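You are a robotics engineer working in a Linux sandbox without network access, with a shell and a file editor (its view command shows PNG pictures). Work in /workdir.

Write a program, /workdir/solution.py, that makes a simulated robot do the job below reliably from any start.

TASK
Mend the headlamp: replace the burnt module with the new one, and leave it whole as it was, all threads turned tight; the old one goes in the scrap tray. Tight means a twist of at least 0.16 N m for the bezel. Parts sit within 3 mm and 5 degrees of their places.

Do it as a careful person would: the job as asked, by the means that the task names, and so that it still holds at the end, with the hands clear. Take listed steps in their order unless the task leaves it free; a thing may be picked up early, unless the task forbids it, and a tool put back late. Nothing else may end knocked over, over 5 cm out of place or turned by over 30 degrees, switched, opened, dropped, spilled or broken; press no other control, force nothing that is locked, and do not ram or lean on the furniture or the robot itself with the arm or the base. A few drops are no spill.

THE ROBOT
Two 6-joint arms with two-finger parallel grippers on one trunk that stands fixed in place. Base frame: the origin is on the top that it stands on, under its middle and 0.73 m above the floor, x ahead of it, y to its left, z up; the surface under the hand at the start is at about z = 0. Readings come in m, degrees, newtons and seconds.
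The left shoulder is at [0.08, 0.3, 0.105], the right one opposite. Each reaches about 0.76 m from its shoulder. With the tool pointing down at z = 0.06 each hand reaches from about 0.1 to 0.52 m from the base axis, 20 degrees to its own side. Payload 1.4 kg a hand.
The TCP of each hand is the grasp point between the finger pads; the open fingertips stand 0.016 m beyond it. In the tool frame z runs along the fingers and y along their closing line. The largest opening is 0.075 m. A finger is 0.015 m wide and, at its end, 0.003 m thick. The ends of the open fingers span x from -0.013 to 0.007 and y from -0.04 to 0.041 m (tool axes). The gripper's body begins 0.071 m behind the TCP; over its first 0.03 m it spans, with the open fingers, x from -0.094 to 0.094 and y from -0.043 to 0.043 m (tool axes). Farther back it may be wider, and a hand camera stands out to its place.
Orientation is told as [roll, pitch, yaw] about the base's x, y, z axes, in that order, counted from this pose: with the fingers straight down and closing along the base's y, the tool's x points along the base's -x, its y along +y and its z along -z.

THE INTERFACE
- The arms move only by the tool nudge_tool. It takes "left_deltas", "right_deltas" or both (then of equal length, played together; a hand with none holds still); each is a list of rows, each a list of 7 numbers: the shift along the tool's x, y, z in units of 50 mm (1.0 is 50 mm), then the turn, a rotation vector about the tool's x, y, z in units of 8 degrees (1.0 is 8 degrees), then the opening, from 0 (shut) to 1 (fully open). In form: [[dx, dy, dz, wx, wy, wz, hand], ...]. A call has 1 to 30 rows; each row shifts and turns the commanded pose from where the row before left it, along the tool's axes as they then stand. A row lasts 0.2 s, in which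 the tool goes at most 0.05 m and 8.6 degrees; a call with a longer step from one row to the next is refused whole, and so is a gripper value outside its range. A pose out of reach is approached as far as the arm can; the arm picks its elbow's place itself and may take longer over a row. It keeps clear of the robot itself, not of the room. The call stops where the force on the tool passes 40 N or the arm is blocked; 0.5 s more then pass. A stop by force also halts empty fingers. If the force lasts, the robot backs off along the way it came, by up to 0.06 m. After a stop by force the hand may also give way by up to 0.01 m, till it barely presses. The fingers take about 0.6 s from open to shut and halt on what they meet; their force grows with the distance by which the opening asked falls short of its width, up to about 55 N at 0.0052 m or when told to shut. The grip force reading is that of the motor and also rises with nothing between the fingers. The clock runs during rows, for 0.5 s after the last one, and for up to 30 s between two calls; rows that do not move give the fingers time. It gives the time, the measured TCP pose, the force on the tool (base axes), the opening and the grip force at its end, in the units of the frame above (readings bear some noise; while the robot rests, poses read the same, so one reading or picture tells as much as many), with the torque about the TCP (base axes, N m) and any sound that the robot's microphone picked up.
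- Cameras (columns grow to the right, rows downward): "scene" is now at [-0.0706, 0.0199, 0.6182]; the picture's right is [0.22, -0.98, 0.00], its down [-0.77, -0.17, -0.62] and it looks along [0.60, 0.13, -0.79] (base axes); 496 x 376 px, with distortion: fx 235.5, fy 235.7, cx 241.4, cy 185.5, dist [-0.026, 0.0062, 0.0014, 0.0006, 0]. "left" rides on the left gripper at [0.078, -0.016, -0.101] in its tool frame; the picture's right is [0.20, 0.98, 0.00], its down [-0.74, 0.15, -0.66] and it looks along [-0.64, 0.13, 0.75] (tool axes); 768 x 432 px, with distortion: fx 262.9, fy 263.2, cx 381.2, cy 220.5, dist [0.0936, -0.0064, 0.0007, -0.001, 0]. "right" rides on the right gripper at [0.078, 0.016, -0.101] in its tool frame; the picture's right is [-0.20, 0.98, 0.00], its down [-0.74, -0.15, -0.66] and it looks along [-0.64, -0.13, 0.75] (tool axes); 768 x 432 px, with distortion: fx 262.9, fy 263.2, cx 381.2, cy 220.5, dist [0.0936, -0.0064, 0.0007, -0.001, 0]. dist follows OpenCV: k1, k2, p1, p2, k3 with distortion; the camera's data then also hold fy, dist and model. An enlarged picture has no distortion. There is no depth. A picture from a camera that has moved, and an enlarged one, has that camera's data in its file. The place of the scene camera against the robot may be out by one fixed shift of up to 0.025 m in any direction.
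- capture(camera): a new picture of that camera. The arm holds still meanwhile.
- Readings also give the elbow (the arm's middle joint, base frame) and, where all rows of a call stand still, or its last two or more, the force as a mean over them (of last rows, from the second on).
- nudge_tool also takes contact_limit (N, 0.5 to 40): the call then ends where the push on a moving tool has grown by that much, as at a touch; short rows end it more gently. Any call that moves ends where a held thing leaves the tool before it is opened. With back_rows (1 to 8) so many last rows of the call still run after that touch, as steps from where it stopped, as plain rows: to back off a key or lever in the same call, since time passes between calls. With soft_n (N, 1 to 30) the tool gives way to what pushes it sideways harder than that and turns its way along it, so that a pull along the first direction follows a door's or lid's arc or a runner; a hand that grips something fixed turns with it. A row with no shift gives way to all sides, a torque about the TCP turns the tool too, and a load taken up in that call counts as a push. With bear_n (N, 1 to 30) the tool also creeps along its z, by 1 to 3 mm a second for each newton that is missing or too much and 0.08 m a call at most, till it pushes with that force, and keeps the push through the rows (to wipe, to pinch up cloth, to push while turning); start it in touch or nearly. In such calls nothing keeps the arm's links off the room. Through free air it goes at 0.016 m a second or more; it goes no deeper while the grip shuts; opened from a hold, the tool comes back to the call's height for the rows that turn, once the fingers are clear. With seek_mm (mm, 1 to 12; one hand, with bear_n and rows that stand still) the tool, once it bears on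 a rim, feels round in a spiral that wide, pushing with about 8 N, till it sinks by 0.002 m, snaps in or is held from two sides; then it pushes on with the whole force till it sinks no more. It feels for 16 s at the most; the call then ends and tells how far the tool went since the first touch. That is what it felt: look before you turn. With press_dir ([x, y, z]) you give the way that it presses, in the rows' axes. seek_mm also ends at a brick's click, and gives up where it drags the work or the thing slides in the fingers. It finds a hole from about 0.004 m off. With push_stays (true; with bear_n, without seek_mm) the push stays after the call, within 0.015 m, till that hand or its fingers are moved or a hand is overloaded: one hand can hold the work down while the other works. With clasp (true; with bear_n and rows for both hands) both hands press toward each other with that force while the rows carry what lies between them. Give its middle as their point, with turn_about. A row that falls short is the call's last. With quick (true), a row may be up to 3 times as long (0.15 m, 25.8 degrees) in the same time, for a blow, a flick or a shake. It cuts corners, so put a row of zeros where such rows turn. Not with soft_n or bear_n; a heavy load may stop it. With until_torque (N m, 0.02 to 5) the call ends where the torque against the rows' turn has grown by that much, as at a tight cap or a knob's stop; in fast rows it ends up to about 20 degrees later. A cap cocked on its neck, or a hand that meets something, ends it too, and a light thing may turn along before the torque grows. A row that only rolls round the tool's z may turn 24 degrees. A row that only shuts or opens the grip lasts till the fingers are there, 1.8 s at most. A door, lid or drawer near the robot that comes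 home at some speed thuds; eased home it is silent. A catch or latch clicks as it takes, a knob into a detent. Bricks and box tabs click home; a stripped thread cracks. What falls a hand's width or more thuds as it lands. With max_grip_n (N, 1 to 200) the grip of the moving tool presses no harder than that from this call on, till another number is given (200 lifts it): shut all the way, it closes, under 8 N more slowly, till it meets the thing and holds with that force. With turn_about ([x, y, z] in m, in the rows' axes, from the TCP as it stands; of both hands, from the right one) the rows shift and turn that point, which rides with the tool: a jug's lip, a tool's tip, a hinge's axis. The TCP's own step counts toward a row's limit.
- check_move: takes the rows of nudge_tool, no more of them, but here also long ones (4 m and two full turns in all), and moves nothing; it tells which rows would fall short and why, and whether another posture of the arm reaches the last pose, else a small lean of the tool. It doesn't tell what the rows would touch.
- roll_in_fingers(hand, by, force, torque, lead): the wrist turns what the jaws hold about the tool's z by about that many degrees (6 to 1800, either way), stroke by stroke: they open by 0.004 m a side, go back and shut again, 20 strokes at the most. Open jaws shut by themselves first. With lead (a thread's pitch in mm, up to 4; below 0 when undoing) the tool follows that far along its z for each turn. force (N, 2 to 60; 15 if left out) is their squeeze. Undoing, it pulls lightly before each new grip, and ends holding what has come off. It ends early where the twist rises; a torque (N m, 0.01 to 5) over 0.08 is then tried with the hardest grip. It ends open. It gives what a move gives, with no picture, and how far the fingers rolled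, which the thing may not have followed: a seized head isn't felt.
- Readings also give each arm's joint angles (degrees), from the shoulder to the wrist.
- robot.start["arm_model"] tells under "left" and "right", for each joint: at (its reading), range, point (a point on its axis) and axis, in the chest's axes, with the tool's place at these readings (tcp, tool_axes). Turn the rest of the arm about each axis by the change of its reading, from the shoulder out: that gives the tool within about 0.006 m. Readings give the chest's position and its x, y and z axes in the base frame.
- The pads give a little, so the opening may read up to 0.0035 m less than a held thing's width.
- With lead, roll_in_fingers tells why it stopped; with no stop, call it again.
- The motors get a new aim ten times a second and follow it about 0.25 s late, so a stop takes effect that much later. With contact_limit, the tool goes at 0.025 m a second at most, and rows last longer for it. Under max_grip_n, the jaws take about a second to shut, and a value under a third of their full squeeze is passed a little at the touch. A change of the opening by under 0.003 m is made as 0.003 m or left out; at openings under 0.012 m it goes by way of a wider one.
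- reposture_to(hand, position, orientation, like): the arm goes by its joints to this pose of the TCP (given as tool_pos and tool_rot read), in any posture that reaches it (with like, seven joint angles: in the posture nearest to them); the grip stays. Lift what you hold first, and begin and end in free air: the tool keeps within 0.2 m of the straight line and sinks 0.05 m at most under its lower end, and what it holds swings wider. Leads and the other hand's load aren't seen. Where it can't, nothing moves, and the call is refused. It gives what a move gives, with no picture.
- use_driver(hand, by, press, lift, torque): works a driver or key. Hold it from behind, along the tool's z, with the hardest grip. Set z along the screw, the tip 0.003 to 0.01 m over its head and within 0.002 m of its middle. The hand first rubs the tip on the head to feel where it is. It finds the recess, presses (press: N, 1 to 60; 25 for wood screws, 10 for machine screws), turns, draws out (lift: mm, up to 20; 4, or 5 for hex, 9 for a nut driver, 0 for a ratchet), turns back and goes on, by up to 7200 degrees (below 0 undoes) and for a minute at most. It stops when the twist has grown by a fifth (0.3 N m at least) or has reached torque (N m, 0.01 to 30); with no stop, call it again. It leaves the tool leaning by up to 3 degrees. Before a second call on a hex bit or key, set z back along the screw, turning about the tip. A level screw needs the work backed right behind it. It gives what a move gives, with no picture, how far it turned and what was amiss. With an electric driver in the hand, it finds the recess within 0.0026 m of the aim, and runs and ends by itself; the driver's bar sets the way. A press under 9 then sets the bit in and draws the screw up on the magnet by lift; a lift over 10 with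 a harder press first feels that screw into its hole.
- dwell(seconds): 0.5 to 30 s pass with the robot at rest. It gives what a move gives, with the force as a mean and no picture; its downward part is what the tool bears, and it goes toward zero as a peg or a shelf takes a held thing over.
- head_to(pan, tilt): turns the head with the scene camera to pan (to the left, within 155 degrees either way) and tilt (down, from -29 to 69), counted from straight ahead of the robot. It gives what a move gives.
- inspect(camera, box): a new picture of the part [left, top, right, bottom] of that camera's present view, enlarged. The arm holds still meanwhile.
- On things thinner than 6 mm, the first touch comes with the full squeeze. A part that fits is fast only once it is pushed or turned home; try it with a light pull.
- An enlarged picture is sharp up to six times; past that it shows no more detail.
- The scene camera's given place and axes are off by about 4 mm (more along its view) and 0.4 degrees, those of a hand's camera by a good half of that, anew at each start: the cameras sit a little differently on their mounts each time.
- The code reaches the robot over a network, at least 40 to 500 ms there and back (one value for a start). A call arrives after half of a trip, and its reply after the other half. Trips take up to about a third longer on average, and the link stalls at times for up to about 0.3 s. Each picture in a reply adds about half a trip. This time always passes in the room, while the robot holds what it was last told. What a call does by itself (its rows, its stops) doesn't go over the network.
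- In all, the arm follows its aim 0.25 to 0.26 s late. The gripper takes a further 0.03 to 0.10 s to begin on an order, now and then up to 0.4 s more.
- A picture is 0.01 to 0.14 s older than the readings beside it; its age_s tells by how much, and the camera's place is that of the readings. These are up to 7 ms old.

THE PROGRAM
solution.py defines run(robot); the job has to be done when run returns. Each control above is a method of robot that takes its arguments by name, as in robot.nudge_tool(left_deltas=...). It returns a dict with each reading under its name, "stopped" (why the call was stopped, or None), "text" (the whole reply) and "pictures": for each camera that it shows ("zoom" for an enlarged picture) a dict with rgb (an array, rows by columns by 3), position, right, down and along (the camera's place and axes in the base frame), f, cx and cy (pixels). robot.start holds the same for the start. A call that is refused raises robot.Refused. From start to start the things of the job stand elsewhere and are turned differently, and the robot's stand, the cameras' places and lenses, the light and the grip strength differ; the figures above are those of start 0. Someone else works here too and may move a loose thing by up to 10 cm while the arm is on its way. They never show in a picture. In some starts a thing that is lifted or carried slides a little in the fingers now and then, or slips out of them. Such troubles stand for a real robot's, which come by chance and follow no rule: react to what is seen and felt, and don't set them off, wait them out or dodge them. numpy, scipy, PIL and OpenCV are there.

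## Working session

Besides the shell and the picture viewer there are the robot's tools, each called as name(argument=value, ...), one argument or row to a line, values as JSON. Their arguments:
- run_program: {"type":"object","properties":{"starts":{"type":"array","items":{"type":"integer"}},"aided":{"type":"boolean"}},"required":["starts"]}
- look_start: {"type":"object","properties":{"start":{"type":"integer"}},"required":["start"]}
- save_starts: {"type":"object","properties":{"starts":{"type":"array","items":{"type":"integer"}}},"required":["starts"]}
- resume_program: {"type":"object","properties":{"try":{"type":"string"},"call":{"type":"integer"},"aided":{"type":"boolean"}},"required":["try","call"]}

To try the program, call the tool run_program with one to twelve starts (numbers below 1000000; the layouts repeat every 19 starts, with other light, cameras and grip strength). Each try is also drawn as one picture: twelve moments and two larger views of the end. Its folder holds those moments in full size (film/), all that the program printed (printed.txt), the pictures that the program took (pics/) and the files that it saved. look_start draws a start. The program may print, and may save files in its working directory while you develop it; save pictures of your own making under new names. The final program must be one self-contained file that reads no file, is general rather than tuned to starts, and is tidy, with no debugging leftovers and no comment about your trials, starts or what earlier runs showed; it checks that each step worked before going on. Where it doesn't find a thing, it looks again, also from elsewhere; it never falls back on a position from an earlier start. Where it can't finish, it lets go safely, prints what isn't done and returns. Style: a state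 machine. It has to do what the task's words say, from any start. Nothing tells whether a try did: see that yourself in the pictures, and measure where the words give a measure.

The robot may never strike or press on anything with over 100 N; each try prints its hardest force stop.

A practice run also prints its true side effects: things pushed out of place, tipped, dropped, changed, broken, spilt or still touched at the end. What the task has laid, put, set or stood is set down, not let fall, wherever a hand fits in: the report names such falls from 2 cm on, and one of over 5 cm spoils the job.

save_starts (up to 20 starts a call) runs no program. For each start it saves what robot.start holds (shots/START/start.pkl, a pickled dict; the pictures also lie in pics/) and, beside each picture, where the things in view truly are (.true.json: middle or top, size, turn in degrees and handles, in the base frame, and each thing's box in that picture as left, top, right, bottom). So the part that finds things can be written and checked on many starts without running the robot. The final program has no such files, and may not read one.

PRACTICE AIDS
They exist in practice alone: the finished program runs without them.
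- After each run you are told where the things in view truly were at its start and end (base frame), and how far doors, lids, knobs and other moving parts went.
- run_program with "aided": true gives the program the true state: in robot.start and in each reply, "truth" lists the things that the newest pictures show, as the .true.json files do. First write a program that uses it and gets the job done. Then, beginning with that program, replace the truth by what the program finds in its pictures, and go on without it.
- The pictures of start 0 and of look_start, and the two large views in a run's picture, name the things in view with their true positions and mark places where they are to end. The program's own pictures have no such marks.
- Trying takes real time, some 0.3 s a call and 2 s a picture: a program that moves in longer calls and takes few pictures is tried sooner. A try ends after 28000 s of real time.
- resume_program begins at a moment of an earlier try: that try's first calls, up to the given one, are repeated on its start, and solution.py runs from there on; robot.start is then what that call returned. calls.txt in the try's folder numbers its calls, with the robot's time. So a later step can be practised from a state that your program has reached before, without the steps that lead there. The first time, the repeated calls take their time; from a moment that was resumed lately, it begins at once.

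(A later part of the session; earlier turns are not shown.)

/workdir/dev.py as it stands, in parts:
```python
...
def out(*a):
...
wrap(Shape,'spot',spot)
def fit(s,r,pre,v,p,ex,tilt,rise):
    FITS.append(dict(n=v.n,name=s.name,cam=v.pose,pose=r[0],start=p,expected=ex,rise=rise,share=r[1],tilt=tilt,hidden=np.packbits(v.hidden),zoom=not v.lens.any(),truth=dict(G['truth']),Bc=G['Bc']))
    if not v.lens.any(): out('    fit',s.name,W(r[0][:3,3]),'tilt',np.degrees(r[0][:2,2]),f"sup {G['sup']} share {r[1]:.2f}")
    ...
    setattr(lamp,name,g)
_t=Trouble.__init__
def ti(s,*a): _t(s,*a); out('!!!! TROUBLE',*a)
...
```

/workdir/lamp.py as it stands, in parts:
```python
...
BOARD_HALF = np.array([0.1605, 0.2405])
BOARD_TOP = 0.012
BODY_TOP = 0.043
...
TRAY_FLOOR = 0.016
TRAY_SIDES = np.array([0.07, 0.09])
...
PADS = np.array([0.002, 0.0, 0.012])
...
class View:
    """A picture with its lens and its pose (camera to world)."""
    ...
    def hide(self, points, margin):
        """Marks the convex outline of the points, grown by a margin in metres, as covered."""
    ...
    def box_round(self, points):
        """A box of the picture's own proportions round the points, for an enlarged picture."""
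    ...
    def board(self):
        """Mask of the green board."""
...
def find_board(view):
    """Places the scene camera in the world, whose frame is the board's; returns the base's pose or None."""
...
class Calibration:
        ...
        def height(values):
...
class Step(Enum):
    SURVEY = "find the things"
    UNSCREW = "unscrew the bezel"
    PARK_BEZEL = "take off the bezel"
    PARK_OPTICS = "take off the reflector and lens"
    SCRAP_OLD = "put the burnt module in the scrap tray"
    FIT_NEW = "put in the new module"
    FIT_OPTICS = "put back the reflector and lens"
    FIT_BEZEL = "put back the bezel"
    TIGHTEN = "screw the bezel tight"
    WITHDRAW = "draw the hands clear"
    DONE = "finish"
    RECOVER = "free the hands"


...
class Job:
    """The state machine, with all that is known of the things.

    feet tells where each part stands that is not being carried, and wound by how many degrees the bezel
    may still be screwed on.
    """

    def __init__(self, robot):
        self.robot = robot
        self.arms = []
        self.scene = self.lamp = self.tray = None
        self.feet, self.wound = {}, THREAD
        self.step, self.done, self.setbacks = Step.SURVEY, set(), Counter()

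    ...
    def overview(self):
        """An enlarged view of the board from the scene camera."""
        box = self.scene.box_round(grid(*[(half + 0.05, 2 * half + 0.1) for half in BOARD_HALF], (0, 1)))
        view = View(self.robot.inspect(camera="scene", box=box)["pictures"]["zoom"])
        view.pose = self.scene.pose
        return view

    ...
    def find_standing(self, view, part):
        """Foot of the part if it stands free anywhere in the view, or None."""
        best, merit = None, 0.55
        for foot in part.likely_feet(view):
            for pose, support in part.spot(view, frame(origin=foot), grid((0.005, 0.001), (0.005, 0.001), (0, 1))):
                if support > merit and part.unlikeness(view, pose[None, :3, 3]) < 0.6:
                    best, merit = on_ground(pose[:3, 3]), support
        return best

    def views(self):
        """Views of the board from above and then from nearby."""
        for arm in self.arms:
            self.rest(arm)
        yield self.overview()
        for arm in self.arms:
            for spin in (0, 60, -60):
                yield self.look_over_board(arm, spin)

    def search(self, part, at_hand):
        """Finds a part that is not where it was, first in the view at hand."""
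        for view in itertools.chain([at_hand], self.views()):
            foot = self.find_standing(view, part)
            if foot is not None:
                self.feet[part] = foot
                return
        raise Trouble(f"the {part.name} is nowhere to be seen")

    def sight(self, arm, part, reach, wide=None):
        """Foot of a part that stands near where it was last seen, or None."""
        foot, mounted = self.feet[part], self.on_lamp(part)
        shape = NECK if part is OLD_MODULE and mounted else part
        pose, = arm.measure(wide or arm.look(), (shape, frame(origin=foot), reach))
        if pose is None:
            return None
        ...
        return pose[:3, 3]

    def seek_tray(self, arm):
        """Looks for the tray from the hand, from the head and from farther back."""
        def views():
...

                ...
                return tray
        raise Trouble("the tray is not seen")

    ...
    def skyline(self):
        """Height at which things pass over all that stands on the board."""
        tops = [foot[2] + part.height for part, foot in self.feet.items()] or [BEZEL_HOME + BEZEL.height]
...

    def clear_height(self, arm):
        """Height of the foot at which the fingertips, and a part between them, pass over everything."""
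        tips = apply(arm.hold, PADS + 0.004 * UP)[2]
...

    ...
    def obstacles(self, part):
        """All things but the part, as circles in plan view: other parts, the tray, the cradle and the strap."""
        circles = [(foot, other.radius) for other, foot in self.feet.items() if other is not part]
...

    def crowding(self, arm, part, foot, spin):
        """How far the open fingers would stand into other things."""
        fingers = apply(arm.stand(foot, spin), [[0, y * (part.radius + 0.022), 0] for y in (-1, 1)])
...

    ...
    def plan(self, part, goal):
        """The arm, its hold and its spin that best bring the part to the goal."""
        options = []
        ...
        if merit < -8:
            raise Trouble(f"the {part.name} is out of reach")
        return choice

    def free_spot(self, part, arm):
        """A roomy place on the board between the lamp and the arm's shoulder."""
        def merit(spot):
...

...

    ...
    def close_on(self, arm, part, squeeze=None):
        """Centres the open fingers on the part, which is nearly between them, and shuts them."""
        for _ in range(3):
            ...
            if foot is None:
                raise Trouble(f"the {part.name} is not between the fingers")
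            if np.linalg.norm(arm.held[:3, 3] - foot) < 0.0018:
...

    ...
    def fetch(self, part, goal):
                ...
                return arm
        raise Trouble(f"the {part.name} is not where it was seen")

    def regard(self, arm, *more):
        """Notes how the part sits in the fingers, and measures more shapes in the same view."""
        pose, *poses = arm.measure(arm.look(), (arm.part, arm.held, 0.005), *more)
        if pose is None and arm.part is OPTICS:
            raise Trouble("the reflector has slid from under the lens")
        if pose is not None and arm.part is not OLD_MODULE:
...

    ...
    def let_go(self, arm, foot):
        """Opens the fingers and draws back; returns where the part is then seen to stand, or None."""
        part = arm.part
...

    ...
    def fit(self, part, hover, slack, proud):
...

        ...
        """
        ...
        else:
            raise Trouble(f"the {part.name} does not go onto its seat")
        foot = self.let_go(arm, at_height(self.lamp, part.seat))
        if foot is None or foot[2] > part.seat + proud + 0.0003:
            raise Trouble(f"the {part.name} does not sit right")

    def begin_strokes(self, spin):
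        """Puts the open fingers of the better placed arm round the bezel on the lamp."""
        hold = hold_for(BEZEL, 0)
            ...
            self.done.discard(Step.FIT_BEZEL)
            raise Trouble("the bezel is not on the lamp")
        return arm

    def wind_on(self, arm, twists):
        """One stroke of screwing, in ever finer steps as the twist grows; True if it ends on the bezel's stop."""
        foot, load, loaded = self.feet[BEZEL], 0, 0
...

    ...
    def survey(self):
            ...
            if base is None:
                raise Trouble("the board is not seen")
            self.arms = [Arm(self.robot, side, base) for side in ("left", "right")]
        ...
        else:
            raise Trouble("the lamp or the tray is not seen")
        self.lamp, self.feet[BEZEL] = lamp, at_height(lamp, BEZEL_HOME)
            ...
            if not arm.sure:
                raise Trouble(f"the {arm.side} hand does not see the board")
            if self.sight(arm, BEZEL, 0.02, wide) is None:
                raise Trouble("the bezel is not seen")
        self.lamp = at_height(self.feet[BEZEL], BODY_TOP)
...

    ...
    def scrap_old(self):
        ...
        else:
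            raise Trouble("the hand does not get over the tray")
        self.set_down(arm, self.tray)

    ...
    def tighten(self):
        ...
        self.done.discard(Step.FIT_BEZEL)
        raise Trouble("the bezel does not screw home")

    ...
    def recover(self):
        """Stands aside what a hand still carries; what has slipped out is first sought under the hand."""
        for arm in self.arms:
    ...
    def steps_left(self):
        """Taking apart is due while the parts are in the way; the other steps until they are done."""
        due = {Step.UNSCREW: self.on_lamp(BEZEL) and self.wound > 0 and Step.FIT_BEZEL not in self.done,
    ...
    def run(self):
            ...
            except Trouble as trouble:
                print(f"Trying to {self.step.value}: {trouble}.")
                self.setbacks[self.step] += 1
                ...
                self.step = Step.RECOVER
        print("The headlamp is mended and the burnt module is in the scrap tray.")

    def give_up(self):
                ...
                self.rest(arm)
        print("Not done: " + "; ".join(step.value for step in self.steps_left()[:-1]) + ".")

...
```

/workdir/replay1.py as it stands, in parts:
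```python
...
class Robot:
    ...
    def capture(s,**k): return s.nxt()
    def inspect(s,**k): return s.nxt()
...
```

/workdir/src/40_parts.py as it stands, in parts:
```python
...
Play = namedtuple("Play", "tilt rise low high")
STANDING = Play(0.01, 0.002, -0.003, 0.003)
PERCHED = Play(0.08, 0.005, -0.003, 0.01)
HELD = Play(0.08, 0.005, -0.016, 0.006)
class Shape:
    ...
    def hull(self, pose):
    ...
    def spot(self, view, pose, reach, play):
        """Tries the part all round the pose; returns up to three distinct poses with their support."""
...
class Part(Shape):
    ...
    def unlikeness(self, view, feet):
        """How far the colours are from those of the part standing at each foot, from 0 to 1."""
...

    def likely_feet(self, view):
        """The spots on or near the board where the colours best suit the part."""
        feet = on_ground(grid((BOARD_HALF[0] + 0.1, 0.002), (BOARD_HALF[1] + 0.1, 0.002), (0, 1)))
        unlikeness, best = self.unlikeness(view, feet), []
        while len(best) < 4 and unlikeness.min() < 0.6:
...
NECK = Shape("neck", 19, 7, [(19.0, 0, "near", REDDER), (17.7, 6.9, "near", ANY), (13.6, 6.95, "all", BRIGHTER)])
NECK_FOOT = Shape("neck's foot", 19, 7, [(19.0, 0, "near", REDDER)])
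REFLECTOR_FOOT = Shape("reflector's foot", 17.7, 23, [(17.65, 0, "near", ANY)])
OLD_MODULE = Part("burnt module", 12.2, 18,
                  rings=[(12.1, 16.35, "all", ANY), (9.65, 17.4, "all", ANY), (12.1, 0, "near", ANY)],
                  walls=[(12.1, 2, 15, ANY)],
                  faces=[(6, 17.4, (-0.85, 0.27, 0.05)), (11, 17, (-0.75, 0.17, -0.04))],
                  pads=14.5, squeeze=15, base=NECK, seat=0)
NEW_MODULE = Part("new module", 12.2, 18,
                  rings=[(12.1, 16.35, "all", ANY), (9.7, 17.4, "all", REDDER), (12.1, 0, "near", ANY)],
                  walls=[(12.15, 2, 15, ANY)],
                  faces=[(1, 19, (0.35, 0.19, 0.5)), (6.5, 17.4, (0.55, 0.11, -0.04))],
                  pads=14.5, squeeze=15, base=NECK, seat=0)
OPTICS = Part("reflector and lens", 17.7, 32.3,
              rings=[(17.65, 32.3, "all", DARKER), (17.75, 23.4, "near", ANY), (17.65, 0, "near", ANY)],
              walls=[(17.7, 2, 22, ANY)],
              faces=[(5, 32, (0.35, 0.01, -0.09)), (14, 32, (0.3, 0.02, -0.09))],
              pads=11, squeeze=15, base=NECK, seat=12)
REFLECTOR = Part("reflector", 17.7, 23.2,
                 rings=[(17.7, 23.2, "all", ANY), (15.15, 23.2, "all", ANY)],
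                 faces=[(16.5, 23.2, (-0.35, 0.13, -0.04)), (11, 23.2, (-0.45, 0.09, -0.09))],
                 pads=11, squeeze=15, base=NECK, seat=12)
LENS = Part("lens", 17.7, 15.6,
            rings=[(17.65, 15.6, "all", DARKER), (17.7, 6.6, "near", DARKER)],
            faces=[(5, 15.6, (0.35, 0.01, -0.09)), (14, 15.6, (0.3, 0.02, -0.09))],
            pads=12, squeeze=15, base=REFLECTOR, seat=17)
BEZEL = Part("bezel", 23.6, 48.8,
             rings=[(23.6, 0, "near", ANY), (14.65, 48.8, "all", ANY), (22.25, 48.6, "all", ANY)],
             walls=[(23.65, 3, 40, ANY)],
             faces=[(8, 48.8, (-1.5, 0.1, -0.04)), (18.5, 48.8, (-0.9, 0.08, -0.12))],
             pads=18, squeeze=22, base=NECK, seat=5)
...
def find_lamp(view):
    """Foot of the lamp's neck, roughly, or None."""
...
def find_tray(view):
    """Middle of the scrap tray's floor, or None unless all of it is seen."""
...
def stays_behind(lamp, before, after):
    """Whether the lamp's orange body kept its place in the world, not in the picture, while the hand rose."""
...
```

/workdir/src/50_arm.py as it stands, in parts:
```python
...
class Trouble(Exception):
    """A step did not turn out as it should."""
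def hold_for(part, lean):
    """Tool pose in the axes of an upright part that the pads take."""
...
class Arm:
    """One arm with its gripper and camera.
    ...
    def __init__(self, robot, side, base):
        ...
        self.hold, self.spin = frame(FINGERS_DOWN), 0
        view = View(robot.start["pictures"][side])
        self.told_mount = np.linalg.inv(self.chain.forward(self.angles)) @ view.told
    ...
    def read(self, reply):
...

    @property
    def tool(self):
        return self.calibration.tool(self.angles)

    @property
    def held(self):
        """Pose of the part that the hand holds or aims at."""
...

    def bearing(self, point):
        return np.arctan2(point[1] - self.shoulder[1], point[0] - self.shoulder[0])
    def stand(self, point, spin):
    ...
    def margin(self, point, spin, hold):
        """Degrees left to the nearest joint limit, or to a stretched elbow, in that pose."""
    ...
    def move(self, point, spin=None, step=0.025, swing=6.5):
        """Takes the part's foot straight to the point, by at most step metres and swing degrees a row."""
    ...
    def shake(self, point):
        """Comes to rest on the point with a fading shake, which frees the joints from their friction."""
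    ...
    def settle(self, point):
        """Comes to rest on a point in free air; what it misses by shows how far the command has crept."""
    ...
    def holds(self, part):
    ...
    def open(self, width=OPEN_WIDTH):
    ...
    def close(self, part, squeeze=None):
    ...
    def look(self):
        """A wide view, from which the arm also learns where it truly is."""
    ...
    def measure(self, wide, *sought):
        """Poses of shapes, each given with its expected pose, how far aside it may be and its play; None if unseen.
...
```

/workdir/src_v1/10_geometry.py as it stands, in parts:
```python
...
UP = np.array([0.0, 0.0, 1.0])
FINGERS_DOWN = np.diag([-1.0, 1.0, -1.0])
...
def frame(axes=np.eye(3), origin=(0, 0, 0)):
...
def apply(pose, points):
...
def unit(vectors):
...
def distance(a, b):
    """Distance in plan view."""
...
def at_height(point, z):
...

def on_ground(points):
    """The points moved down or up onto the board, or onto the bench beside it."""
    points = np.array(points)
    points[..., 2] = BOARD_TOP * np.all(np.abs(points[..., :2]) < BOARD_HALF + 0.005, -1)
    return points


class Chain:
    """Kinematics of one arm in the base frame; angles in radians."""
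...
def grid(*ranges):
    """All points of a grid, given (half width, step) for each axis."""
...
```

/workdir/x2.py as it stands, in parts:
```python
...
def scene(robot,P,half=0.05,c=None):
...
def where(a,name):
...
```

```bash
cd /workdir && cat > src/60_job.py <<'EOF'
# ---------------------------------------------------------------- the job

class Step(Enum):
    SURVEY = "find the things"
    UNSCREW = "unscrew the bezel"
    PARK_BEZEL = "take off the bezel"
    JOIN_OPTICS = "put the lens back on the reflector"
    PARK_OPTICS = "take off the reflector and lens"
    SCRAP_OLD = "put the burnt module in the scrap tray"
    FIT_NEW = "put in the new module"
    FIT_OPTICS = "put back the reflector and lens"
    FIT_BEZEL = "put back the bezel"
    TIGHTEN = "screw the bezel tight"
    WITHDRAW = "draw the hands clear"
    DONE = "finish"
    RECOVER = "free the hands"


STROKE = 100
BACK_TURN = 30
THREAD = 1150
PITCH = 0.0015
BEZEL_HOME = 0.0433
TRIES = 4


def tilt_of(pose):
    return float(np.degrees(np.arccos(min(1.0, pose[2, 2]))))


class Job:
    """The state machine, with all that is known of the things.

    feet tells where the lamp's neck is and where each part stands that is not being carried,
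    and wound by how many degrees the bezel may still be screwed on.
    """

    def __init__(self, robot):
        self.robot = robot
        self.arms = []
        self.scene = self.tray = None
        self.feet, self.wound = {}, THREAD
        self.step, self.done = Step.SURVEY, set()
        self.setbacks, self.tried = Counter(), Counter()

    # -- what is where

    @property
    def lamp(self):
        return self.feet[NECK]

    def seat_of(self, part):
        return self.feet[part.base] + part.seat * UP

    def over_seat(self, part, point):
        return part.base in self.feet and distance(point, self.feet[part.base]) < 0.012

    def mounted(self, part):
        return part in self.feet and self.over_seat(part, self.feet[part])

    def in_tray(self, points):
        return np.linalg.norm((points - self.tray)[..., :2], axis=-1) < TRAY_SIDES[0] / 2

    def ground(self, points):
        """The points moved down or up onto the board, the bench beside it or the tray's floor."""
        on_board = np.all(np.abs(points[..., :2]) < BOARD_HALF + 0.005, -1)
        heights = np.where(self.in_tray(points), TRAY_FLOOR, BOARD_TOP * on_board)
        return np.concatenate([points[..., :2], heights[..., None]], -1)

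    def skyline(self):
        """Height at which things pass over all that stands on the board."""
        tops = [foot[2] + part.height for part, foot in self.feet.items()]
        return 0.008 + max(tops, default=BEZEL_HOME + BEZEL.height)

    def obstacles(self, part):
        """All things but the part, as circles in plan view: other parts, the tray, the cradle and the strap."""
        circles = [(foot, other.radius) for other, foot in self.feet.items() if other is not part]
        circles += [(self.tray, 0.057), (self.lamp, 0.05)]
        return circles + [(self.lamp + [0, y, 0], 0.02) for y in np.arange(-5, 6) * 0.03]

    # -- seeing

    def overview(self):
        """An enlarged view of the board from the scene camera."""
        box = self.scene.box_round(grid(*[(half + 0.05, 2 * half + 0.1) for half in BOARD_HALF], (0, 1)))
        view = View(self.robot.inspect(camera="scene", box=box)["pictures"]["zoom"])
        view.pose = self.scene.pose
        return view

    def views(self):
        """Views of the board from above and then from nearby."""
        for arm in self.arms:
            self.rest(arm)
        yield self.overview()
        for arm in self.arms:
            for spin in (0, 60, -60):
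                yield self.look_over_board(arm, spin)

    def find_standing(self, view, part):
        """Foot of the part if it stands free anywhere in the view, or None."""
        places = self.ground(grid((BOARD_HALF[0] + 0.1, 0.002), (BOARD_HALF[1] + 0.1, 0.002), (0, 1)))
        for other, foot in self.feet.items():
            if other is not part:
                taken = 0.04 if other is NECK else other.radius + part.radius / 2
                places = places[np.linalg.norm((places - foot)[:, :2], axis=1) > taken]
        best, merit = None, 0.55
        for foot in part.likely_feet(view, places):
            for pose, support in part.spot(view, frame(origin=foot), 0.005, FLAT):
                if support > merit and part.unlikeness(view, pose[None, :3, 3]) < 0.6:
                    best, merit = self.ground(pose[:3, 3]), support
        return best

    def search(self, arm, part):
        """Finds a part that is not where it was, first from where the hand is."""
        if part is OPTICS:
            self.check_joined(arm)
        for view in itertools.chain([arm.look()], self.views()):
            foot = self.find_standing(view, part)
            if foot is not None:
                self.feet[part] = foot
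                return
        raise Trouble(f"the {part.name} is nowhere to be seen")

    def sight(self, arm, part, reach):
        """Foot of a part that stands near where it was last seen, or None."""
        foot, mounted = self.feet[part], self.mounted(part)
        for play in (STANDING, PERCHED) if mounted else (STANDING,):
            pose, = arm.measure(arm.look(), (part, frame(origin=foot), reach, play))
            if pose is not None:
                self.feet[part] = pose[:3, 3] if mounted else at_height(pose[:3, 3], foot[2])
                return pose[:3, 3]
        return None

    def regard(self, arm, *more):
        """Notes how the part sits in the fingers, and measures more shapes in the same view."""
        pose, *poses = arm.measure(arm.look(), (arm.part, arm.held, 0.005, HELD), *more)
        if pose is not None:
            arm.hold = np.linalg.inv(pose) @ arm.tool
        return poses

    def check_joined(self, arm):
        """Looks whether the reflector or the lens stands alone where the two were thought to be."""
        foot = self.feet[OPTICS]
        for half, other, guess in ((REFLECTOR, LENS, self.ground(foot)), (LENS, REFLECTOR, self.seat_of(REFLECTOR))):
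            pose, = arm.measure(arm.look(), (half, frame(origin=foot), 0.018, STANDING))
            if pose is not None:
                del self.feet[OPTICS]
                self.feet.update({half: at_height(pose[:3, 3], foot[2]), other: guess})
                raise Trouble("the lens has come off the reflector")

    def check_reflector_came(self, arm, foot):
        """Looks whether the reflector has stayed at that place while the lens went up."""
        if arm.measure(arm.look(), (REFLECTOR_FOOT, arm.held, 0.002, FLAT))[0] is not None:
            return
        lens, reflector = arm.measure(arm.look(), (LENS, arm.held @ frame(origin=LENS.seat * UP), 0.005, HELD),
                                      (REFLECTOR, frame(origin=foot), 0.005, PERCHED))
        if lens is not None and reflector is not None:
            arm.part, arm.hold = LENS, np.linalg.inv(lens) @ arm.tool
            self.feet[REFLECTOR] = at_height(reflector[:3, 3], foot[2])
            raise Trouble("the reflector has slid from under the lens")

    def seek_tray(self, arm):
        """Looks for the tray from the hand, from the head and from farther back."""
        def views():
            yield arm.look()
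            yield self.overview()
            self.travel(arm, self.lamp + 0.1 * unit(at_height(arm.shoulder - self.lamp, 0)) + 0.08 * UP, 0)
            yield arm.look()
            yield self.overview()

        for tray in map(find_tray, views()):
            if tray is not None:
                return tray
        raise Trouble("the tray is not seen")

    # -- moving

    def clear_height(self, arm):
        """Height of the foot at which the fingertips, and a part between them, pass over everything."""
        return self.skyline() + max(0.006 - arm.tips, 0 if arm.part else -np.inf)

    def travel(self, arm, point, spin, hold=None):
        arm.rise(self.clear_height(arm))
        if hold is not None:
            arm.hold = hold
        arm.move(at_height(point, max(point[2], self.clear_height(arm))), spin)

    def rest(self, arm):
        point = at_height(arm.shoulder + 0.24 * arm.ahead + 0.09 * arm.outward, 0.15)
        if distance(arm.tool[:3, 3], point) > 0.03:
            self.travel(arm, point, 0, frame(FINGERS_DOWN))

    def use(self, arm):
        for other in self.arms:
            if other is not arm:
                self.rest(other)
        return arm

    def look_over_board(self, arm, spin):
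        way = unit(at_height(-arm.shoulder, 0))
        self.travel(self.use(arm), at_height(arm.shoulder + 0.26 * way, 0.17), spin, frame(FINGERS_DOWN))
        return arm.look()

    # -- planning

    def crowding(self, arm, part, foot, spin):
        """How far the open fingers would stand into other things."""
        fingers = apply(arm.stand(foot, spin), [[0, y * (part.radius + 0.022), 0] for y in (-1, 1)])
        return sum(max(0, radius - distance(finger, place)) for place, radius in self.obstacles(part)
                   for finger in fingers if distance(place, foot) > radius)

    def best_spin(self, arm, part, foot, hold):
        """Merit and spin for handling the part at that place; a spin that has failed counts less."""
        on_lamp = distance(foot, self.lamp) < 0.012
        high = at_height(foot, foot[2] + part.height if on_lamp else self.skyline())
        back = BACK_TURN if on_lamp and self.mounted(part) and part is BEZEL else 0

        def merit(spin):
            reach = min(6, arm.margin(foot, spin, hold), arm.margin(high, spin - back, hold))
            crowding = 0 if on_lamp else self.crowding(arm, part, foot, spin)
            return reach - abs(spin) / 100 - 200 * crowding - self.tried[arm, spin]

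        return max((merit(spin), spin) for spin in (0, -30, 30, -60, 60, -90, 90, -STROKE, STROKE))

    def plan(self, part, goal):
        """The arm, its hold and its spin that best bring the part to the goal."""
        options = []
        for arm in self.arms:
            for lean in (0, 10, 18, 25):
                hold = hold_for(part, lean)
                (here, spin), (there, _) = (self.best_spin(arm, part, foot, hold) for foot in (self.feet[part], goal))
                way = 3 * distance(arm.shoulder, goal) + distance(arm.tool[:3, 3], self.lamp)
                options.append((min(here, there) + 0.2 * max(here, there) - lean / 15 - way, arm, hold, spin))
        merit, *choice = max(options, key=lambda option: option[0])
        if merit < -8:
            raise Trouble(f"the {part.name} is out of reach")
        return choice

    def free_spot(self, part, arm):
        """A roomy place on the board between the lamp and the arm's shoulder."""
        def merit(spot):
            room = min(distance(spot, place) - radius for place, radius in self.obstacles(part)) - part.radius
            return 10 * min(room, 0.035) - abs(distance(spot, arm.shoulder) - 0.27) - distance(spot, self.lamp)

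        return max(self.ground(grid((BOARD_HALF[0] - 0.0365, 0.0155), (BOARD_HALF[1] - 0.0405, 0.02), (0, 1))), key=merit)

    # -- taking

    def hover(self, arm, part, hold, spin):
        """Brings the open fingers over the part; False if it has turned up elsewhere."""
        self.travel(self.use(arm), self.feet[part], spin, hold)
        arm.open(2 * part.radius + 0.028)
        if self.sight(arm, part, 0.018) is not None:
            return True
        self.tried[arm, spin] += 1
        self.search(arm, part)
        return False

    def approach(self, part, goal):
        """Returns the arm that can bring the part to the goal, with its open fingers over the part."""
        for _ in range(TRIES):
            arm, hold, spin = self.plan(part, goal)
            if self.hover(arm, part, hold, spin):
                return arm
        raise Trouble(f"the {part.name} is not where it was seen")

    def reach_round(self, arm, part):
        arm.move(at_height(self.feet[part], arm.held[2, 3]))
        arm.move(self.feet[part], step=0.008)

    def close_on(self, arm, part, squeeze=None):
        """Centres the open fingers on the part, which is nearly between them, and shuts them."""
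        for _ in range(3):
            arm.settle(self.feet[part])
            foot = self.sight(arm, part, 0.004)
            if foot is None:
                self.tried[arm, arm.spin] += 1
                raise Trouble(f"the {part.name} is not between the fingers")
            if np.linalg.norm(arm.held[:3, 3] - foot) < 0.0018:
                break
        arm.close(part, squeeze)

    def twist_off(self, arm):
        """Draws the bezel out of the thread's start with a short turn back, and sees that the lamp stays behind."""
        foot, spin, views = arm.held[:3, 3], arm.spin - BACK_TURN, []
        for rise in (0.004, 0.01):
            arm.move(foot + rise * UP, spin, step=0.002, swing=4)
            views.append(arm.look())
            views[-1].hide(BEZEL.hull(arm.held), 0.002)
        if not stays_behind(self.lamp, *views):
            arm.move(foot, step=0.002)
            self.wound = 4 * STROKE
            raise Trouble("the lamp comes up with the bezel")

    def pick_up(self, part, goal):
        """Lifts the part clear with the arm that can bring it to the goal, and returns that arm."""
        arm = self.approach(part, goal)
        self.reach_round(arm, part)
        self.close_on(arm, part)
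        if part is BEZEL and self.mounted(part):
            self.twist_off(arm)
        foot = self.feet.pop(part)
        for _ in range(TRIES):
            arm.move(at_height(foot, self.clear_height(arm)), step=0.008)
            self.regard(arm)
            if part is OPTICS:
                self.check_reflector_came(arm, foot)
            if arm.held[2, 3] > self.skyline() - 0.004:
                return arm
        raise Trouble(f"the {part.name} does not come up")

    # -- putting

    def carry(self, arm, foot):
        self.travel(arm, foot, self.best_spin(arm, arm.part, foot, arm.hold)[1])

    def let_go(self, arm, foot):
        """Opens the fingers and draws back; returns where the part is then seen to stand, or None."""
        part = arm.part
        self.feet[part] = foot
        arm.open(2 * part.radius + 0.016)
        arm.rise(self.clear_height(arm))
        return self.sight(arm, part, 0.008)

    def set_down(self, arm, foot):
        part, low = arm.part, foot + max(0, 0.003 - arm.tips) * UP
        arm.move(low + 0.014 * UP, step=0.012)
        self.regard(arm)
        arm.move(low + 0.006 * UP)
        arm.move(low - 0.0015 * UP, step=0.002)
        if self.let_go(arm, foot) is None:
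            self.search(arm, part)

    def put_aside(self, arm):
        foot = self.free_spot(arm.part, arm)
        self.carry(arm, foot)
        self.set_down(arm, foot)

    def park(self, part):
        nearer = min(self.arms, key=lambda arm: distance(arm.shoulder, self.lamp))
        self.put_aside(self.pick_up(part, self.free_spot(part, nearer)))

    def line_up(self, arm, hover, slack):
        """Holds the part so high right over its seat."""
        part = arm.part
        for _ in range(5):
            arm.settle(self.seat_of(part) + hover * UP)
            foot = self.feet[part.base]
            pose, = self.regard(arm, (NECK_FOOT if part is BEZEL else part.base, frame(origin=foot), 0.005, STANDING))
            if pose is not None:
                self.feet[part.base] = at_height(pose[:3, 3], foot[2])
            if distance(arm.held[:3, 3], self.seat_of(part)) < slack and tilt_of(arm.held) < 1.2:
                return

    def seated(self, arm, proud):
        self.regard(arm)
        return arm.held[2, 3] < self.seat_of(arm.part)[2] + proud

    def fit(self, part, hover, slack, proud):
        """Brings the part over its seat and lowers it from the hover height.

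        It may be off the middle by slack beforehand, and over its seat by proud afterwards.
        """
        arm = self.pick_up(part, self.seat_of(part))
        self.carry(arm, self.seat_of(part))
        for _ in range(TRIES):
            arm.move(self.seat_of(part) + hover * UP, step=0.005)
            self.line_up(arm, hover, slack)
            pressed = self.seat_of(part) - 0.002 * UP
            arm.move(pressed, step=0.003)
            if self.seated(arm, proud):
                break
            arm.shake(pressed)
            if self.seated(arm, proud):
                break
        else:
            raise Trouble(f"the {part.name} does not go onto its seat")
        foot = self.let_go(arm, self.seat_of(part))
        if foot is None or foot[2] > self.seat_of(part)[2] + proud + 0.0003:
            raise Trouble(f"the {part.name} does not sit right")

    # -- screwing

    def begin_strokes(self, spin):
        """Puts the open fingers of the better placed arm round the bezel on the lamp."""
        arm = min(self.arms, key=lambda arm: distance(arm.shoulder, self.lamp)
                  + 0.02 * distance(arm.tool[:3, 3], self.lamp))
        if not self.hover(arm, BEZEL, hold_for(BEZEL, 0), spin):
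            self.done.discard(Step.FIT_BEZEL)
            raise Trouble("the bezel is not on the lamp")
        self.reach_round(arm, BEZEL)
        return arm

    def wind_on(self, arm, twists):
        """One stroke of screwing, in ever finer steps as the twist grows; True if it ends on the bezel's stop."""
        foot, load, loaded = self.feet[BEZEL], 0, 0
        while arm.spin < STROKE:
            angle = 2 if load > 0.15 else 6 if load > 0.07 else 20
            arm.move(foot - PITCH * (arm.spin + angle + STROKE) / 360 * UP, min(STROKE, arm.spin + angle))
            twists.append(arm.twist)
            load = arm.twist - np.median(twists[:20])
            loaded += angle * (load > 0.15)
            if load > 0.28 or loaded > 36:
                return True
        return False

    # -- the steps

    def survey(self):
        if not self.arms:
            self.scene = View(self.robot.start["pictures"]["scene"])
            base = find_board(self.scene)
            for pan in (0, 20, -20):
                if base is None:
                    self.robot.head_to(pan=pan, tilt=50)
                    self.scene = View(self.robot.capture(camera="scene")["pictures"]["scene"])
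                    base = find_board(self.scene)
            if base is None:
                raise Trouble("the board is not seen")
            self.arms = [Arm(self.robot, side, base) for side in ("left", "right")]
        for view in itertools.chain([self.scene], self.views()):
            lamp, self.tray = find_lamp(view), find_tray(view)
            if lamp is not None and self.tray is not None:
                break
        else:
            raise Trouble("the lamp or the tray is not seen")
        self.feet = {NECK: lamp, BEZEL: at_height(lamp, BEZEL_HOME)}
        for arm in sorted(self.arms, key=lambda arm: -distance(arm.shoulder, lamp)):
            for spin in (-50, 50, 0):
                self.look_over_board(arm, spin)
            if not arm.sure:
                raise Trouble(f"the {arm.side} hand does not see the board")
            if self.sight(arm, BEZEL, 0.02) is None:
                raise Trouble("the bezel is not seen")
        self.feet[NECK] = at_height(self.feet[BEZEL], BODY_TOP)
        self.feet.update({part: self.seat_of(part) for part in (OLD_MODULE, OPTICS)})
        self.search(arm, NEW_MODULE)

    def unscrew(self):
        arm = self.begin_strokes(STROKE)
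        while self.wound > 0:
            arm.move(self.feet[BEZEL], STROKE)
            self.close_on(arm, BEZEL, 30)
            arm.move(self.feet[BEZEL], -STROKE)
            self.wound -= 2 * STROKE
            arm.open()

    def park_bezel(self):
        self.park(BEZEL)

    def join_optics(self):
        self.approach(REFLECTOR, self.feet[REFLECTOR])
        self.fit(LENS, hover=0.014, slack=0.0012, proud=0.002)
        del self.feet[LENS]
        self.feet[OPTICS] = self.feet.pop(REFLECTOR)

    def park_optics(self):
        self.park(OPTICS)

    def scrap_old(self):
        arm = self.pick_up(OLD_MODULE, self.tray)
        for _ in range(TRIES):
            self.carry(arm, self.tray)
            self.tray = self.seek_tray(arm)
            if distance(arm.held[:3, 3], self.tray) < 0.008:
                return self.set_down(arm, self.tray)
        raise Trouble("the hand does not get over the tray")

    def fit_new(self):
        self.fit(NEW_MODULE, hover=0.015, slack=0.0015, proud=0.0025)

    def fit_optics(self):
        self.fit(OPTICS, hover=0.015, slack=0.0012, proud=0.0025)

    def fit_bezel(self):
        self.fit(BEZEL, hover=0.045, slack=0.001, proud=0.0012)

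    def tighten(self):
        arm, twists = self.begin_strokes(-STROKE), []
        self.wound = THREAD
        for _ in range(9):
            arm.move(self.feet[BEZEL], -STROKE)
            self.close_on(arm, BEZEL)
            stiff = self.wind_on(arm, twists)
            arm.open()
            if stiff:
                foot = self.sight(arm, BEZEL, 0.004)
                if foot is not None and foot[2] < BEZEL_HOME + 0.0015:
                    return
                break
        self.done.discard(Step.FIT_BEZEL)
        raise Trouble("the bezel does not screw home")

    def withdraw(self):
        for arm in self.arms:
            self.rest(arm)

    def recover(self):
        """Stands aside what a hand still carries; what has slipped out is first sought under the hand."""
        for arm in self.arms:
            part, below = arm.part, arm.held[:3, 3]
            if part and part not in self.feet and arm.holds(part):
                self.put_aside(arm)
                continue
            if part and part not in self.feet:
                self.feet[part] = self.seat_of(part) if self.over_seat(part, below) else self.ground(below)
            if part:
                arm.open(2 * part.radius + 0.016)
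            arm.rise(self.clear_height(arm))

    # -- the order of the steps

    def steps_left(self):
        """Taking apart is due while the parts are in the way; the other steps until they are done."""
        due = {Step.UNSCREW: self.mounted(BEZEL) and self.wound > 0 and Step.FIT_BEZEL not in self.done,
               Step.PARK_BEZEL: self.mounted(BEZEL) and self.mounted(OLD_MODULE),
               Step.JOIN_OPTICS: REFLECTOR in self.feet,
               Step.PARK_OPTICS: self.mounted(OPTICS) and self.mounted(OLD_MODULE),
               Step.SCRAP_OLD: OLD_MODULE not in self.feet or not self.in_tray(self.feet[OLD_MODULE]),
               Step.RECOVER: False}
        return [step for step in Step if due.get(step, step not in self.done)]

    def run(self):
        while self.step is not Step.DONE:
            try:
                getattr(self, self.step.name.lower())()
                self.done.add(self.step)
                if self.step is not Step.RECOVER:
                    self.tried.clear()
                if self.step is self.steps_left()[0]:
                    raise Trouble("it has not come about")
                self.step = self.steps_left()[0]
            except Trouble as trouble:
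                print(f"Trying to {self.step.value}: {trouble}.")
                self.setbacks[self.step] += 1
                if self.setbacks[self.step] > TRIES:
                    return self.give_up()
                self.step = Step.RECOVER
        print("The headlamp is mended and the burnt module is in the scrap tray.")

    def give_up(self):
        with suppress(Trouble):
            self.recover()
        for arm in self.arms:
            with suppress(Trouble):
                arm.open()
                self.rest(arm)
        print("Not done: " + "; ".join(step.value for step in self.steps_left()[:-1]) + ".")


def run(robot):
    Job(robot).run()
EOF
python3 - <<'EOF'
import re
def sub(f,a,b):
    s=open(f).read(); assert s.count(a)==1,(f,a,s.count(a)); open(f,'w').write(s.replace(a,b))
sub('src/10_geometry.py','''def on_ground(points):
    """The points moved down or up onto the board, or onto the bench beside it."""
    points = np.array(points)
    points[..., 2] = BOARD_TOP * np.all(np.abs(points[..., :2]) < BOARD_HALF + 0.005, -1)
    return points


''','')
sub('src/40_parts.py','''    def likely_feet(self, view):
        """The spots on or near the board where the colours best suit the part."""
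        feet = on_ground(grid((BOARD_HALF[0] + 0.1, 0.002), (BOARD_HALF[1] + 0.1, 0.002), (0, 1)))
''','''    def likely_feet(self, view, feet):
        """Those of the feet at which the colours best suit the part."""
''')
sub('src/40_parts.py','''STANDING = Play(''','''FLAT = Play(0.01, 0.001, 0, 0)
STANDING = Play(''')
sub('src/50_arm.py','''    def bearing(self, point):''','''    @property
    def tips(self):
        """Height of the fingertips over that part's foot."""
        return apply(self.hold, PADS + 0.004 * UP)[2]

    def bearing(self, point):''')
sub('dev.py','def fit(s,r,pre,v,p,ex,tilt,rise):\n','def fit(s,r,pre,v,p,ex,play):\n    tilt,rise=play.tilt,play.rise\n')
sub('dev.py',"_t=Trouble.__init__","""def sb(l,a,b,f=lamp.stays_behind):
    r=f(l,a,b); out('  stays_behind',r); FITS.append(dict(name='stays',lamp=l,n=[a.n,b.n],cams=[a.pose,b.pose],hidden=[np.packbits(v.hidden) for v in (a,b)],r=r)); return r
lamp.stays_behind=sb
_t=Trouble.__init__""")
EOF
python3 build.py && python3 -c "import dev" && cp stub.py solution.py; python3 -m pyflakes lamp.py 2>&1 | head; awk 'length>120' lamp.py
```

```text
python3.13: No module named pyflakes
        return max(self.ground(grid((BOARD_HALF[0] - 0.0365, 0.0155), (BOARD_HALF[1] - 0.0405, 0.02), (0, 1))), key=merit)
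```

run_program(
  starts=[18,201,15],
  aided=true,
)

```text
start 18: the program ran to its end; ended at 537 s after 397 calls; force stops 0; side effects: none; picture: runs/028_start18/film.png
truly, at the start (base frame, m): new module middle [0.394, 0.005, 0.023], turned 124.0 degrees; lens middle [0.32, 0.05, 0.08], turned -90.0 degrees; bezel middle [0.32, 0.05, 0.067], turned -90.0 degrees; scrap tray top [0.415, 0.235, 0.016], turned -90.0 degrees; scrap tray middle [0.415, 0.235, 0.022], turned -90.0 degrees; headlamp board middle [0.365, 0.05, 0.012], turned -90.0 degrees; headlamp body middle [0.319, 0.05, 0.031], turned -90.0 degrees; headlamp leaflet middle [0.633, 0.05, 0.133], turned -90.0 degrees
truly, at the end (base frame, m): lens middle [0.319, 0.05, 0.08], turned -90.0 degrees; bezel middle [0.32, 0.05, 0.067], turned 59.0 degrees; burnt module middle [0.416, 0.235, 0.027], turned -56.0 degrees; scrap tray top [0.415, 0.235, 0.016], turned -90.0 degrees; scrap tray middle [0.415, 0.235, 0.022], turned -90.0 degrees; headlamp body middle [0.319, 0.05, 0.031], turned -91.0 degrees; headlamp board middle [0.365, 0.05, 0.012], turned -90.0 degrees
The headlamp is mended and the burnt module is in the scrap tray.

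start 201: the program ran to its end; ended at 622 s after 406 calls; force stops 0; side effects: none; picture: runs/028_start201/film.png
truly, at the start (base frame, m): new module middle [0.455, -0.046, 0.023], turned 101.0 degrees; lens middle [0.32, 0.0, 0.08], turned -90.0 degrees; bezel middle [0.32, 0.0, 0.067], turned -90.0 degrees; scrap tray top [0.415, 0.185, 0.016], turned -90.0 degrees; scrap tray middle [0.415, 0.185, 0.022], turned -90.0 degrees; headlamp board middle [0.365, 0.0, 0.012], turned -90.0 degrees; headlamp body middle [0.319, 0.0, 0.031], turned -90.0 degrees; headlamp leaflet middle [0.633, 0.0, 0.133], turned -90.0 degrees
truly, at the end (base frame, m): new module middle [0.319, 0.0, 0.054], turned 110.0 degrees; reflector middle [0.319, -0.001, 0.067], turned -31.0 degrees; lens middle [0.319, -0.001, 0.08], turned -32.0 degrees; bezel middle [0.32, 0.0, 0.067], turned -38.0 degrees; burnt module middle [0.416, 0.186, 0.027], turned -57.0 degrees; scrap tray top [0.415, 0.185, 0.016], turned -90.0 degrees; scrap tray middle [0.415, 0.185, 0.022], turned -90.0 degrees; headlamp body middle [0.319, 0.0, 0.031], turned -91.0 degrees; headlamp board middle [0.365, 0.0, 0.012], turned -90.0 degrees
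The headlamp is mended and the burnt module is in the scrap tray.

start 15: the program ran to its end; ended at 538 s after 382 calls; force stops 0; side effects: none; picture: runs/028_start15/film.png
truly, at the start (base frame, m): new module middle [0.421, -0.187, 0.023], turned 125.0 degrees; lens middle [0.32, 0.0, 0.08], turned -90.0 degrees; bezel middle [0.32, 0.0, 0.067], turned -90.0 degrees; scrap tray top [0.415, 0.185, 0.016], turned -90.0 degrees; scrap tray middle [0.415, 0.185, 0.022], turned -90.0 degrees; headlamp board middle [0.365, 0.0, 0.012], turned -90.0 degrees; headlamp body middle [0.319, 0.0, 0.031], turned -90.0 degrees; headlamp leaflet middle [0.633, 0.0, 0.133], turned -90.0 degrees
truly, at the end (base frame, m): lens middle [0.321, 0.002, 0.08], turned -89.0 degrees; bezel middle [0.321, 0.0, 0.067], turned 26.0 degrees; burnt module middle [0.417, 0.185, 0.027], turned -56.0 degrees; scrap tray top [0.415, 0.185, 0.016], turned -90.0 degrees; scrap tray middle [0.415, 0.185, 0.022], turned -90.0 degrees; headlamp body middle [0.32, 0.0, 0.031], turned -90.0 degrees; headlamp board middle [0.365, 0.0, 0.012], turned -90.0 degrees
The headlamp is mended and the burnt module is in the scrap tray.
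```

```bash
cd /workdir; grep -h -E "TROUBLE|stays_behind|END" runs/028_*/dbg.txt; ./sh.sh 028_start18 PARK_BEZEL SCRAP_OLD | cut -c1-170
```

```text
[113 198s]   stays_behind True
[382 538s] END real 874
[107 190s]   stays_behind True
[397 537s] END real 870
[105 203s]   stays_behind True
[406 622s] END real 980
[89 169s] ===== PARK_BEZEL
[89 169s] PLAN bezel left lean 0 -30
[90 171s] move l foot [318.9 50.4 94.2] tilt 0.5 spin -100 err [ 0.2 0.4 -0.6] F [-1.3, 1.3, -2.4] tw 0.01 w 0.075
[91 174s] move l foot [319.0 48.7 95.9] tilt 0.2 spin -30 err [0.3 0.0 1.1] F [0.5, -1.8, 0.1] tw 0.05 w 0.075
[92 175s] open l foot [318.1 48.2 95.8] tilt 0.2 spin -30 err [-0.5 -0.5 1.0] F [0.8, 1.0, -0.5] tw 0.0 w 0.075 0.0
[94 175s] fit bezel [319.8 50.1 46.6] tilt [-0.0 0.1] share 0.95
[95 176s] move l foot [319.8 50.4 98.4] tilt 0.1 spin -30 err [-0.0 0.3 0.7] F [2.0, -1.5, -0.1] tw 0.06 w 0.075
[96 178s] move l foot [319.7 49.6 48.6] tilt 0.3 spin -30 err [-0.3 -0.5 2.0] F [2.1, -1.3, 1.8] tw 0.02 w 0.075
[97 181s] shake l foot [319.0 50.3 46.4] tilt 0.1 spin -30 err [-0.9 0.1 -0.2] F [-0.1, 0.4, -1.2] tw 0.0 w 0.075
[99 181s] fit bezel [320.4 50.1 47.1] tilt [ 0.0 -0.0] share 0.97
[100 184s] shake l foot [321.2 49.2 47.6] tilt 0.3 spin -30 err [ 0.7 -0.9 0.5] F [1.1, -0.7, 0.6] tw 0.01 w 0.075
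[102 184s] fit bezel [320.6 49.9 47.1] tilt [-0.0 -0.0] share 0.97
[103 187s] TRUTH bezel [320.0 49.0 48.0] tilt 0 yaw 30.0
[103 187s] close l foot [320.9 49.2 47.7] tilt 0.3 spin -30 err [ 0.6 -0.7 0.7] F [1.5, -1.7, 0.3] tw 0.04 w 0.0462 22.0
[104 189s] TRUTH bezel [320.0 49.0 50.0] tilt 0 yaw 60.0
[104 189s] move l foot [320.8 49.9 50.4] tilt 0.3 spin -60 err [-0.2 0.5 -1.3] F [2.7, -2.2, 0.0] tw -0.09 w 0.0462
[106 190s] TRUTH bezel [321.0 49.0 57.0] tilt 0 yaw 60.0
[106 190s] move l foot [320.1 49.1 57.1] tilt 0.3 spin -60 err [-0.9 -0.3 -0.5] F [-1.5, 0.9, -1.7] tw 0.0 w 0.0462
[107 190s] stays_behind True
[108 192s] TRUTH bezel [320.0 49.0 94.0] tilt 0 yaw 60.0
[108 192s] move l foot [320.4 49.5 93.3] tilt 0.3 spin -60 err [-0.2 -0.5 -2.0] F [-1.0, 1.0, -0.7] tw 0.0 w 0.0462
[109 192s] TRUTH reflector [319.0 49.0 55.0] tilt 0 yaw -89.0
[110 192s] fit bezel [320.2 49.7 93.5] tilt [ 0.1 -0.2] share 0.92
[111 195s] TRUTH bezel [241.0 131.0 96.0] tilt 0 yaw 1.0
[111 195s] move l foot [241.5 130.0 95.7] tilt 0.4 spin 0 err [0.3 0.0 0.4] F [1.5, -1.7, 1.2] tw 0.05 w 0.0462
[112 197s] TRUTH bezel [240.0 132.0 26.0] tilt 0 yaw 1.0
[112 197s] move l foot [240.9 130.1 25.5] tilt 0.3 spin 0 err [-0.3 0.1 -0.5] F [0.7, -0.9, -0.8] tw 0.01 w 0.0462
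[113 197s] TRUTH burnt module [319.0 49.0 43.0] tilt 0 yaw -89.0
[114 197s] fit bezel [240.3 131.5 25.9] tilt [-0.1 -0.2] share 0.92
[115 198s] TRUTH bezel [241.0 131.0 17.0] tilt 0 yaw 1.0
[115 198s] move l foot [240.6 130.2 17.4] tilt 0.4 spin 0 err [-0.3 -0.0 -0.6] F [0.0, 0.1, 0.5] tw -0.04 w 0.0462
[116 200s] TRUTH bezel [241.0 131.0 12.0] tilt 0 yaw 1.0
[116 200s] move l foot [240.3 130.3 12.0] tilt 0.3 spin 0 err [-0.7 0.1 1.5] F [-1.0, 1.2, 4.1] tw 0.05 w 0.0462
[117 201s] open l foot [240.5 130.8 12.3] tilt 0.5 spin 0 err [-0.5 0.6 1.8] F [-0.1, 0.1, 0.3] tw 0.0 w 0.0632 0.1
[118 203s] move l foot [239.4 132.2 87.5] tilt 0.2 spin 0 err [-1.1 1.3 0.6] F [-1.1, 0.9, -2.3] tw 0.0 w 0.0632
[120 203s] fit bezel [241.0 131.0 11.3] tilt [ 0.1 -0.1] share 0.93
[120 203s] ===== PARK_OPTICS
[120 203s] PLAN reflector and lens left lean 0 0
[121 206s] move l foot [322.0 49.6 95.7] tilt 0.3 spin 0 err [0.7 0.2 1.4] F [-2.8, 3.2, -1.7] tw -0.01 w 0.0632
[122 207s] open l foot [322.3 49.2 95.7] tilt 0.4 spin 0 err [ 1.0 -0.1 1.4] F [-2.6, 2.8, -1.9] tw -0.02 w 0.0632 0.0
[124 207s] fit reflector and lens [319.6 49.1 54.7] tilt [-0.2 -0.4] share 0.88
[125 208s] move l foot [319.2 50.8 96.0] tilt 0.5 spin 0 err [-0.2 1.5 0.3] F [2.4, -1.7, 0.9] tw 0.03 w 0.0632
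[126 210s] move l foot [318.6 50.6 53.0] tilt 0.4 spin 0 err [-0.8 1.3 -1.7] F [0.5, -0.6, 0.9] tw 0.04 w 0.0632
[127 213s] shake l foot [319.0 50.0 55.0] tilt 0.2 spin 0 err [-0.5 0.8 0.3] F [-0.1, 0.1, -0.5] tw -0.01 w 0.0632
[129 213s] fit reflector and lens [319.6 49.3 54.9] tilt [-0.4 -0.3] share 0.89
[130 216s] close l foot [318.5 50.1 54.2] tilt 0.4 spin 0 err [-0.3 0.7 0.3] F [-0.4, 0.0, -0.3] tw 0.0 w 0.0337 15.7
[131 217s] TRUTH reflector [321.0 48.0 69.0] tilt 0 yaw -89.0
[131 217s] TRUTH lens [321.0 48.0 86.0] tilt 0 yaw -89.0
[131 217s] move l foot [319.9 49.2 68.8] tilt 0.1 spin 0 err [ 0.3 -0.1 -0.2] F [-0.8, -0.7, -0.9] tw -0.01 w 0.0337
[133 217s] fit reflector and lens [321.2 48.4 69.8] tilt [-0.3 0.1] share 0.93
[135 217s] fit reflector's foot [321.3 48.4 69.6] tilt [-0.3 0.1] share 0.97
[136 219s] TRUTH reflector [397.0 126.0 69.0] tilt 1 yaw -72.0
[136 219s] TRUTH lens [397.0 126.0 86.0] tilt 1 yaw -72.0
[136 219s] move l foot [397.5 127.9 68.1] tilt 0.6 spin 0 err [ 1.3 -2.1 -0.9] F [-1.0, 0.7, -1.3] tw 0.01 w 0.0337
[137 220s] TRUTH reflector [395.0 127.0 28.0] tilt 0 yaw -72.0
[137 220s] TRUTH lens [395.0 127.0 46.0] tilt 0 yaw -72.0
[137 220s] move l foot [395.1 128.8 27.4] tilt 0.4 spin 0 err [-1.1 -1.3 1.4] F [0.9, -1.7, 1.7] tw 0.0 w 0.0337
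[138 220s] TRUTH lens [395.0 127.0 45.0] tilt 0 yaw -72.0
[139 220s] fit reflector and lens [395.6 126.9 28.0] tilt [-0.5 0.1] share 0.98
[140 222s] TRUTH reflector [394.0 129.0 19.0] tilt 0 yaw -72.0
[140 222s] TRUTH lens [394.0 129.0 36.0] tilt 0 yaw -72.0
[140 222s] move l foot [394.8 129.3 18.0] tilt 0.3 spin 0 err [-1.3 -0.7 -0.0] F [-2.6, 1.7, -0.5] tw 0.04 w 0.0337
[141 223s] TRUTH reflector [395.0 128.0 13.0] tilt 0 yaw -72.0
[141 223s] TRUTH lens [396.0 128.0 30.0] tilt 0 yaw -72.0
[141 223s] move l foot [395.9 128.2 12.3] tilt 0.2 spin 0 err [-0.2 -1.8 1.8] F [0.2, 0.0, 0.7] tw 0.0 w 0.0337
[142 224s] TRUTH reflector [395.0 128.0 12.0] tilt 0 yaw -72.0
[142 224s] TRUTH lens [396.0 128.0 29.0] tilt 0 yaw -72.0
[142 224s] open l foot [394.8 129.1 9.3] tilt 0.2 spin 0 err [-1.2 -1.0 -1.2] F [-0.2, -0.4, 0.2] tw 0.0 w 0.0517 0.2
[143 226s] move l foot [393.9 128.6 69.0] tilt 0.1 spin 0 err [-0.9 -0.4 0.1] F [-2.8, 0.6, -2.1] tw 0.0 w 0.0517
[145 226s] fit reflector and lens [396.2 128.5 11.0] tilt [-0.1 0.0] share 0.88
```

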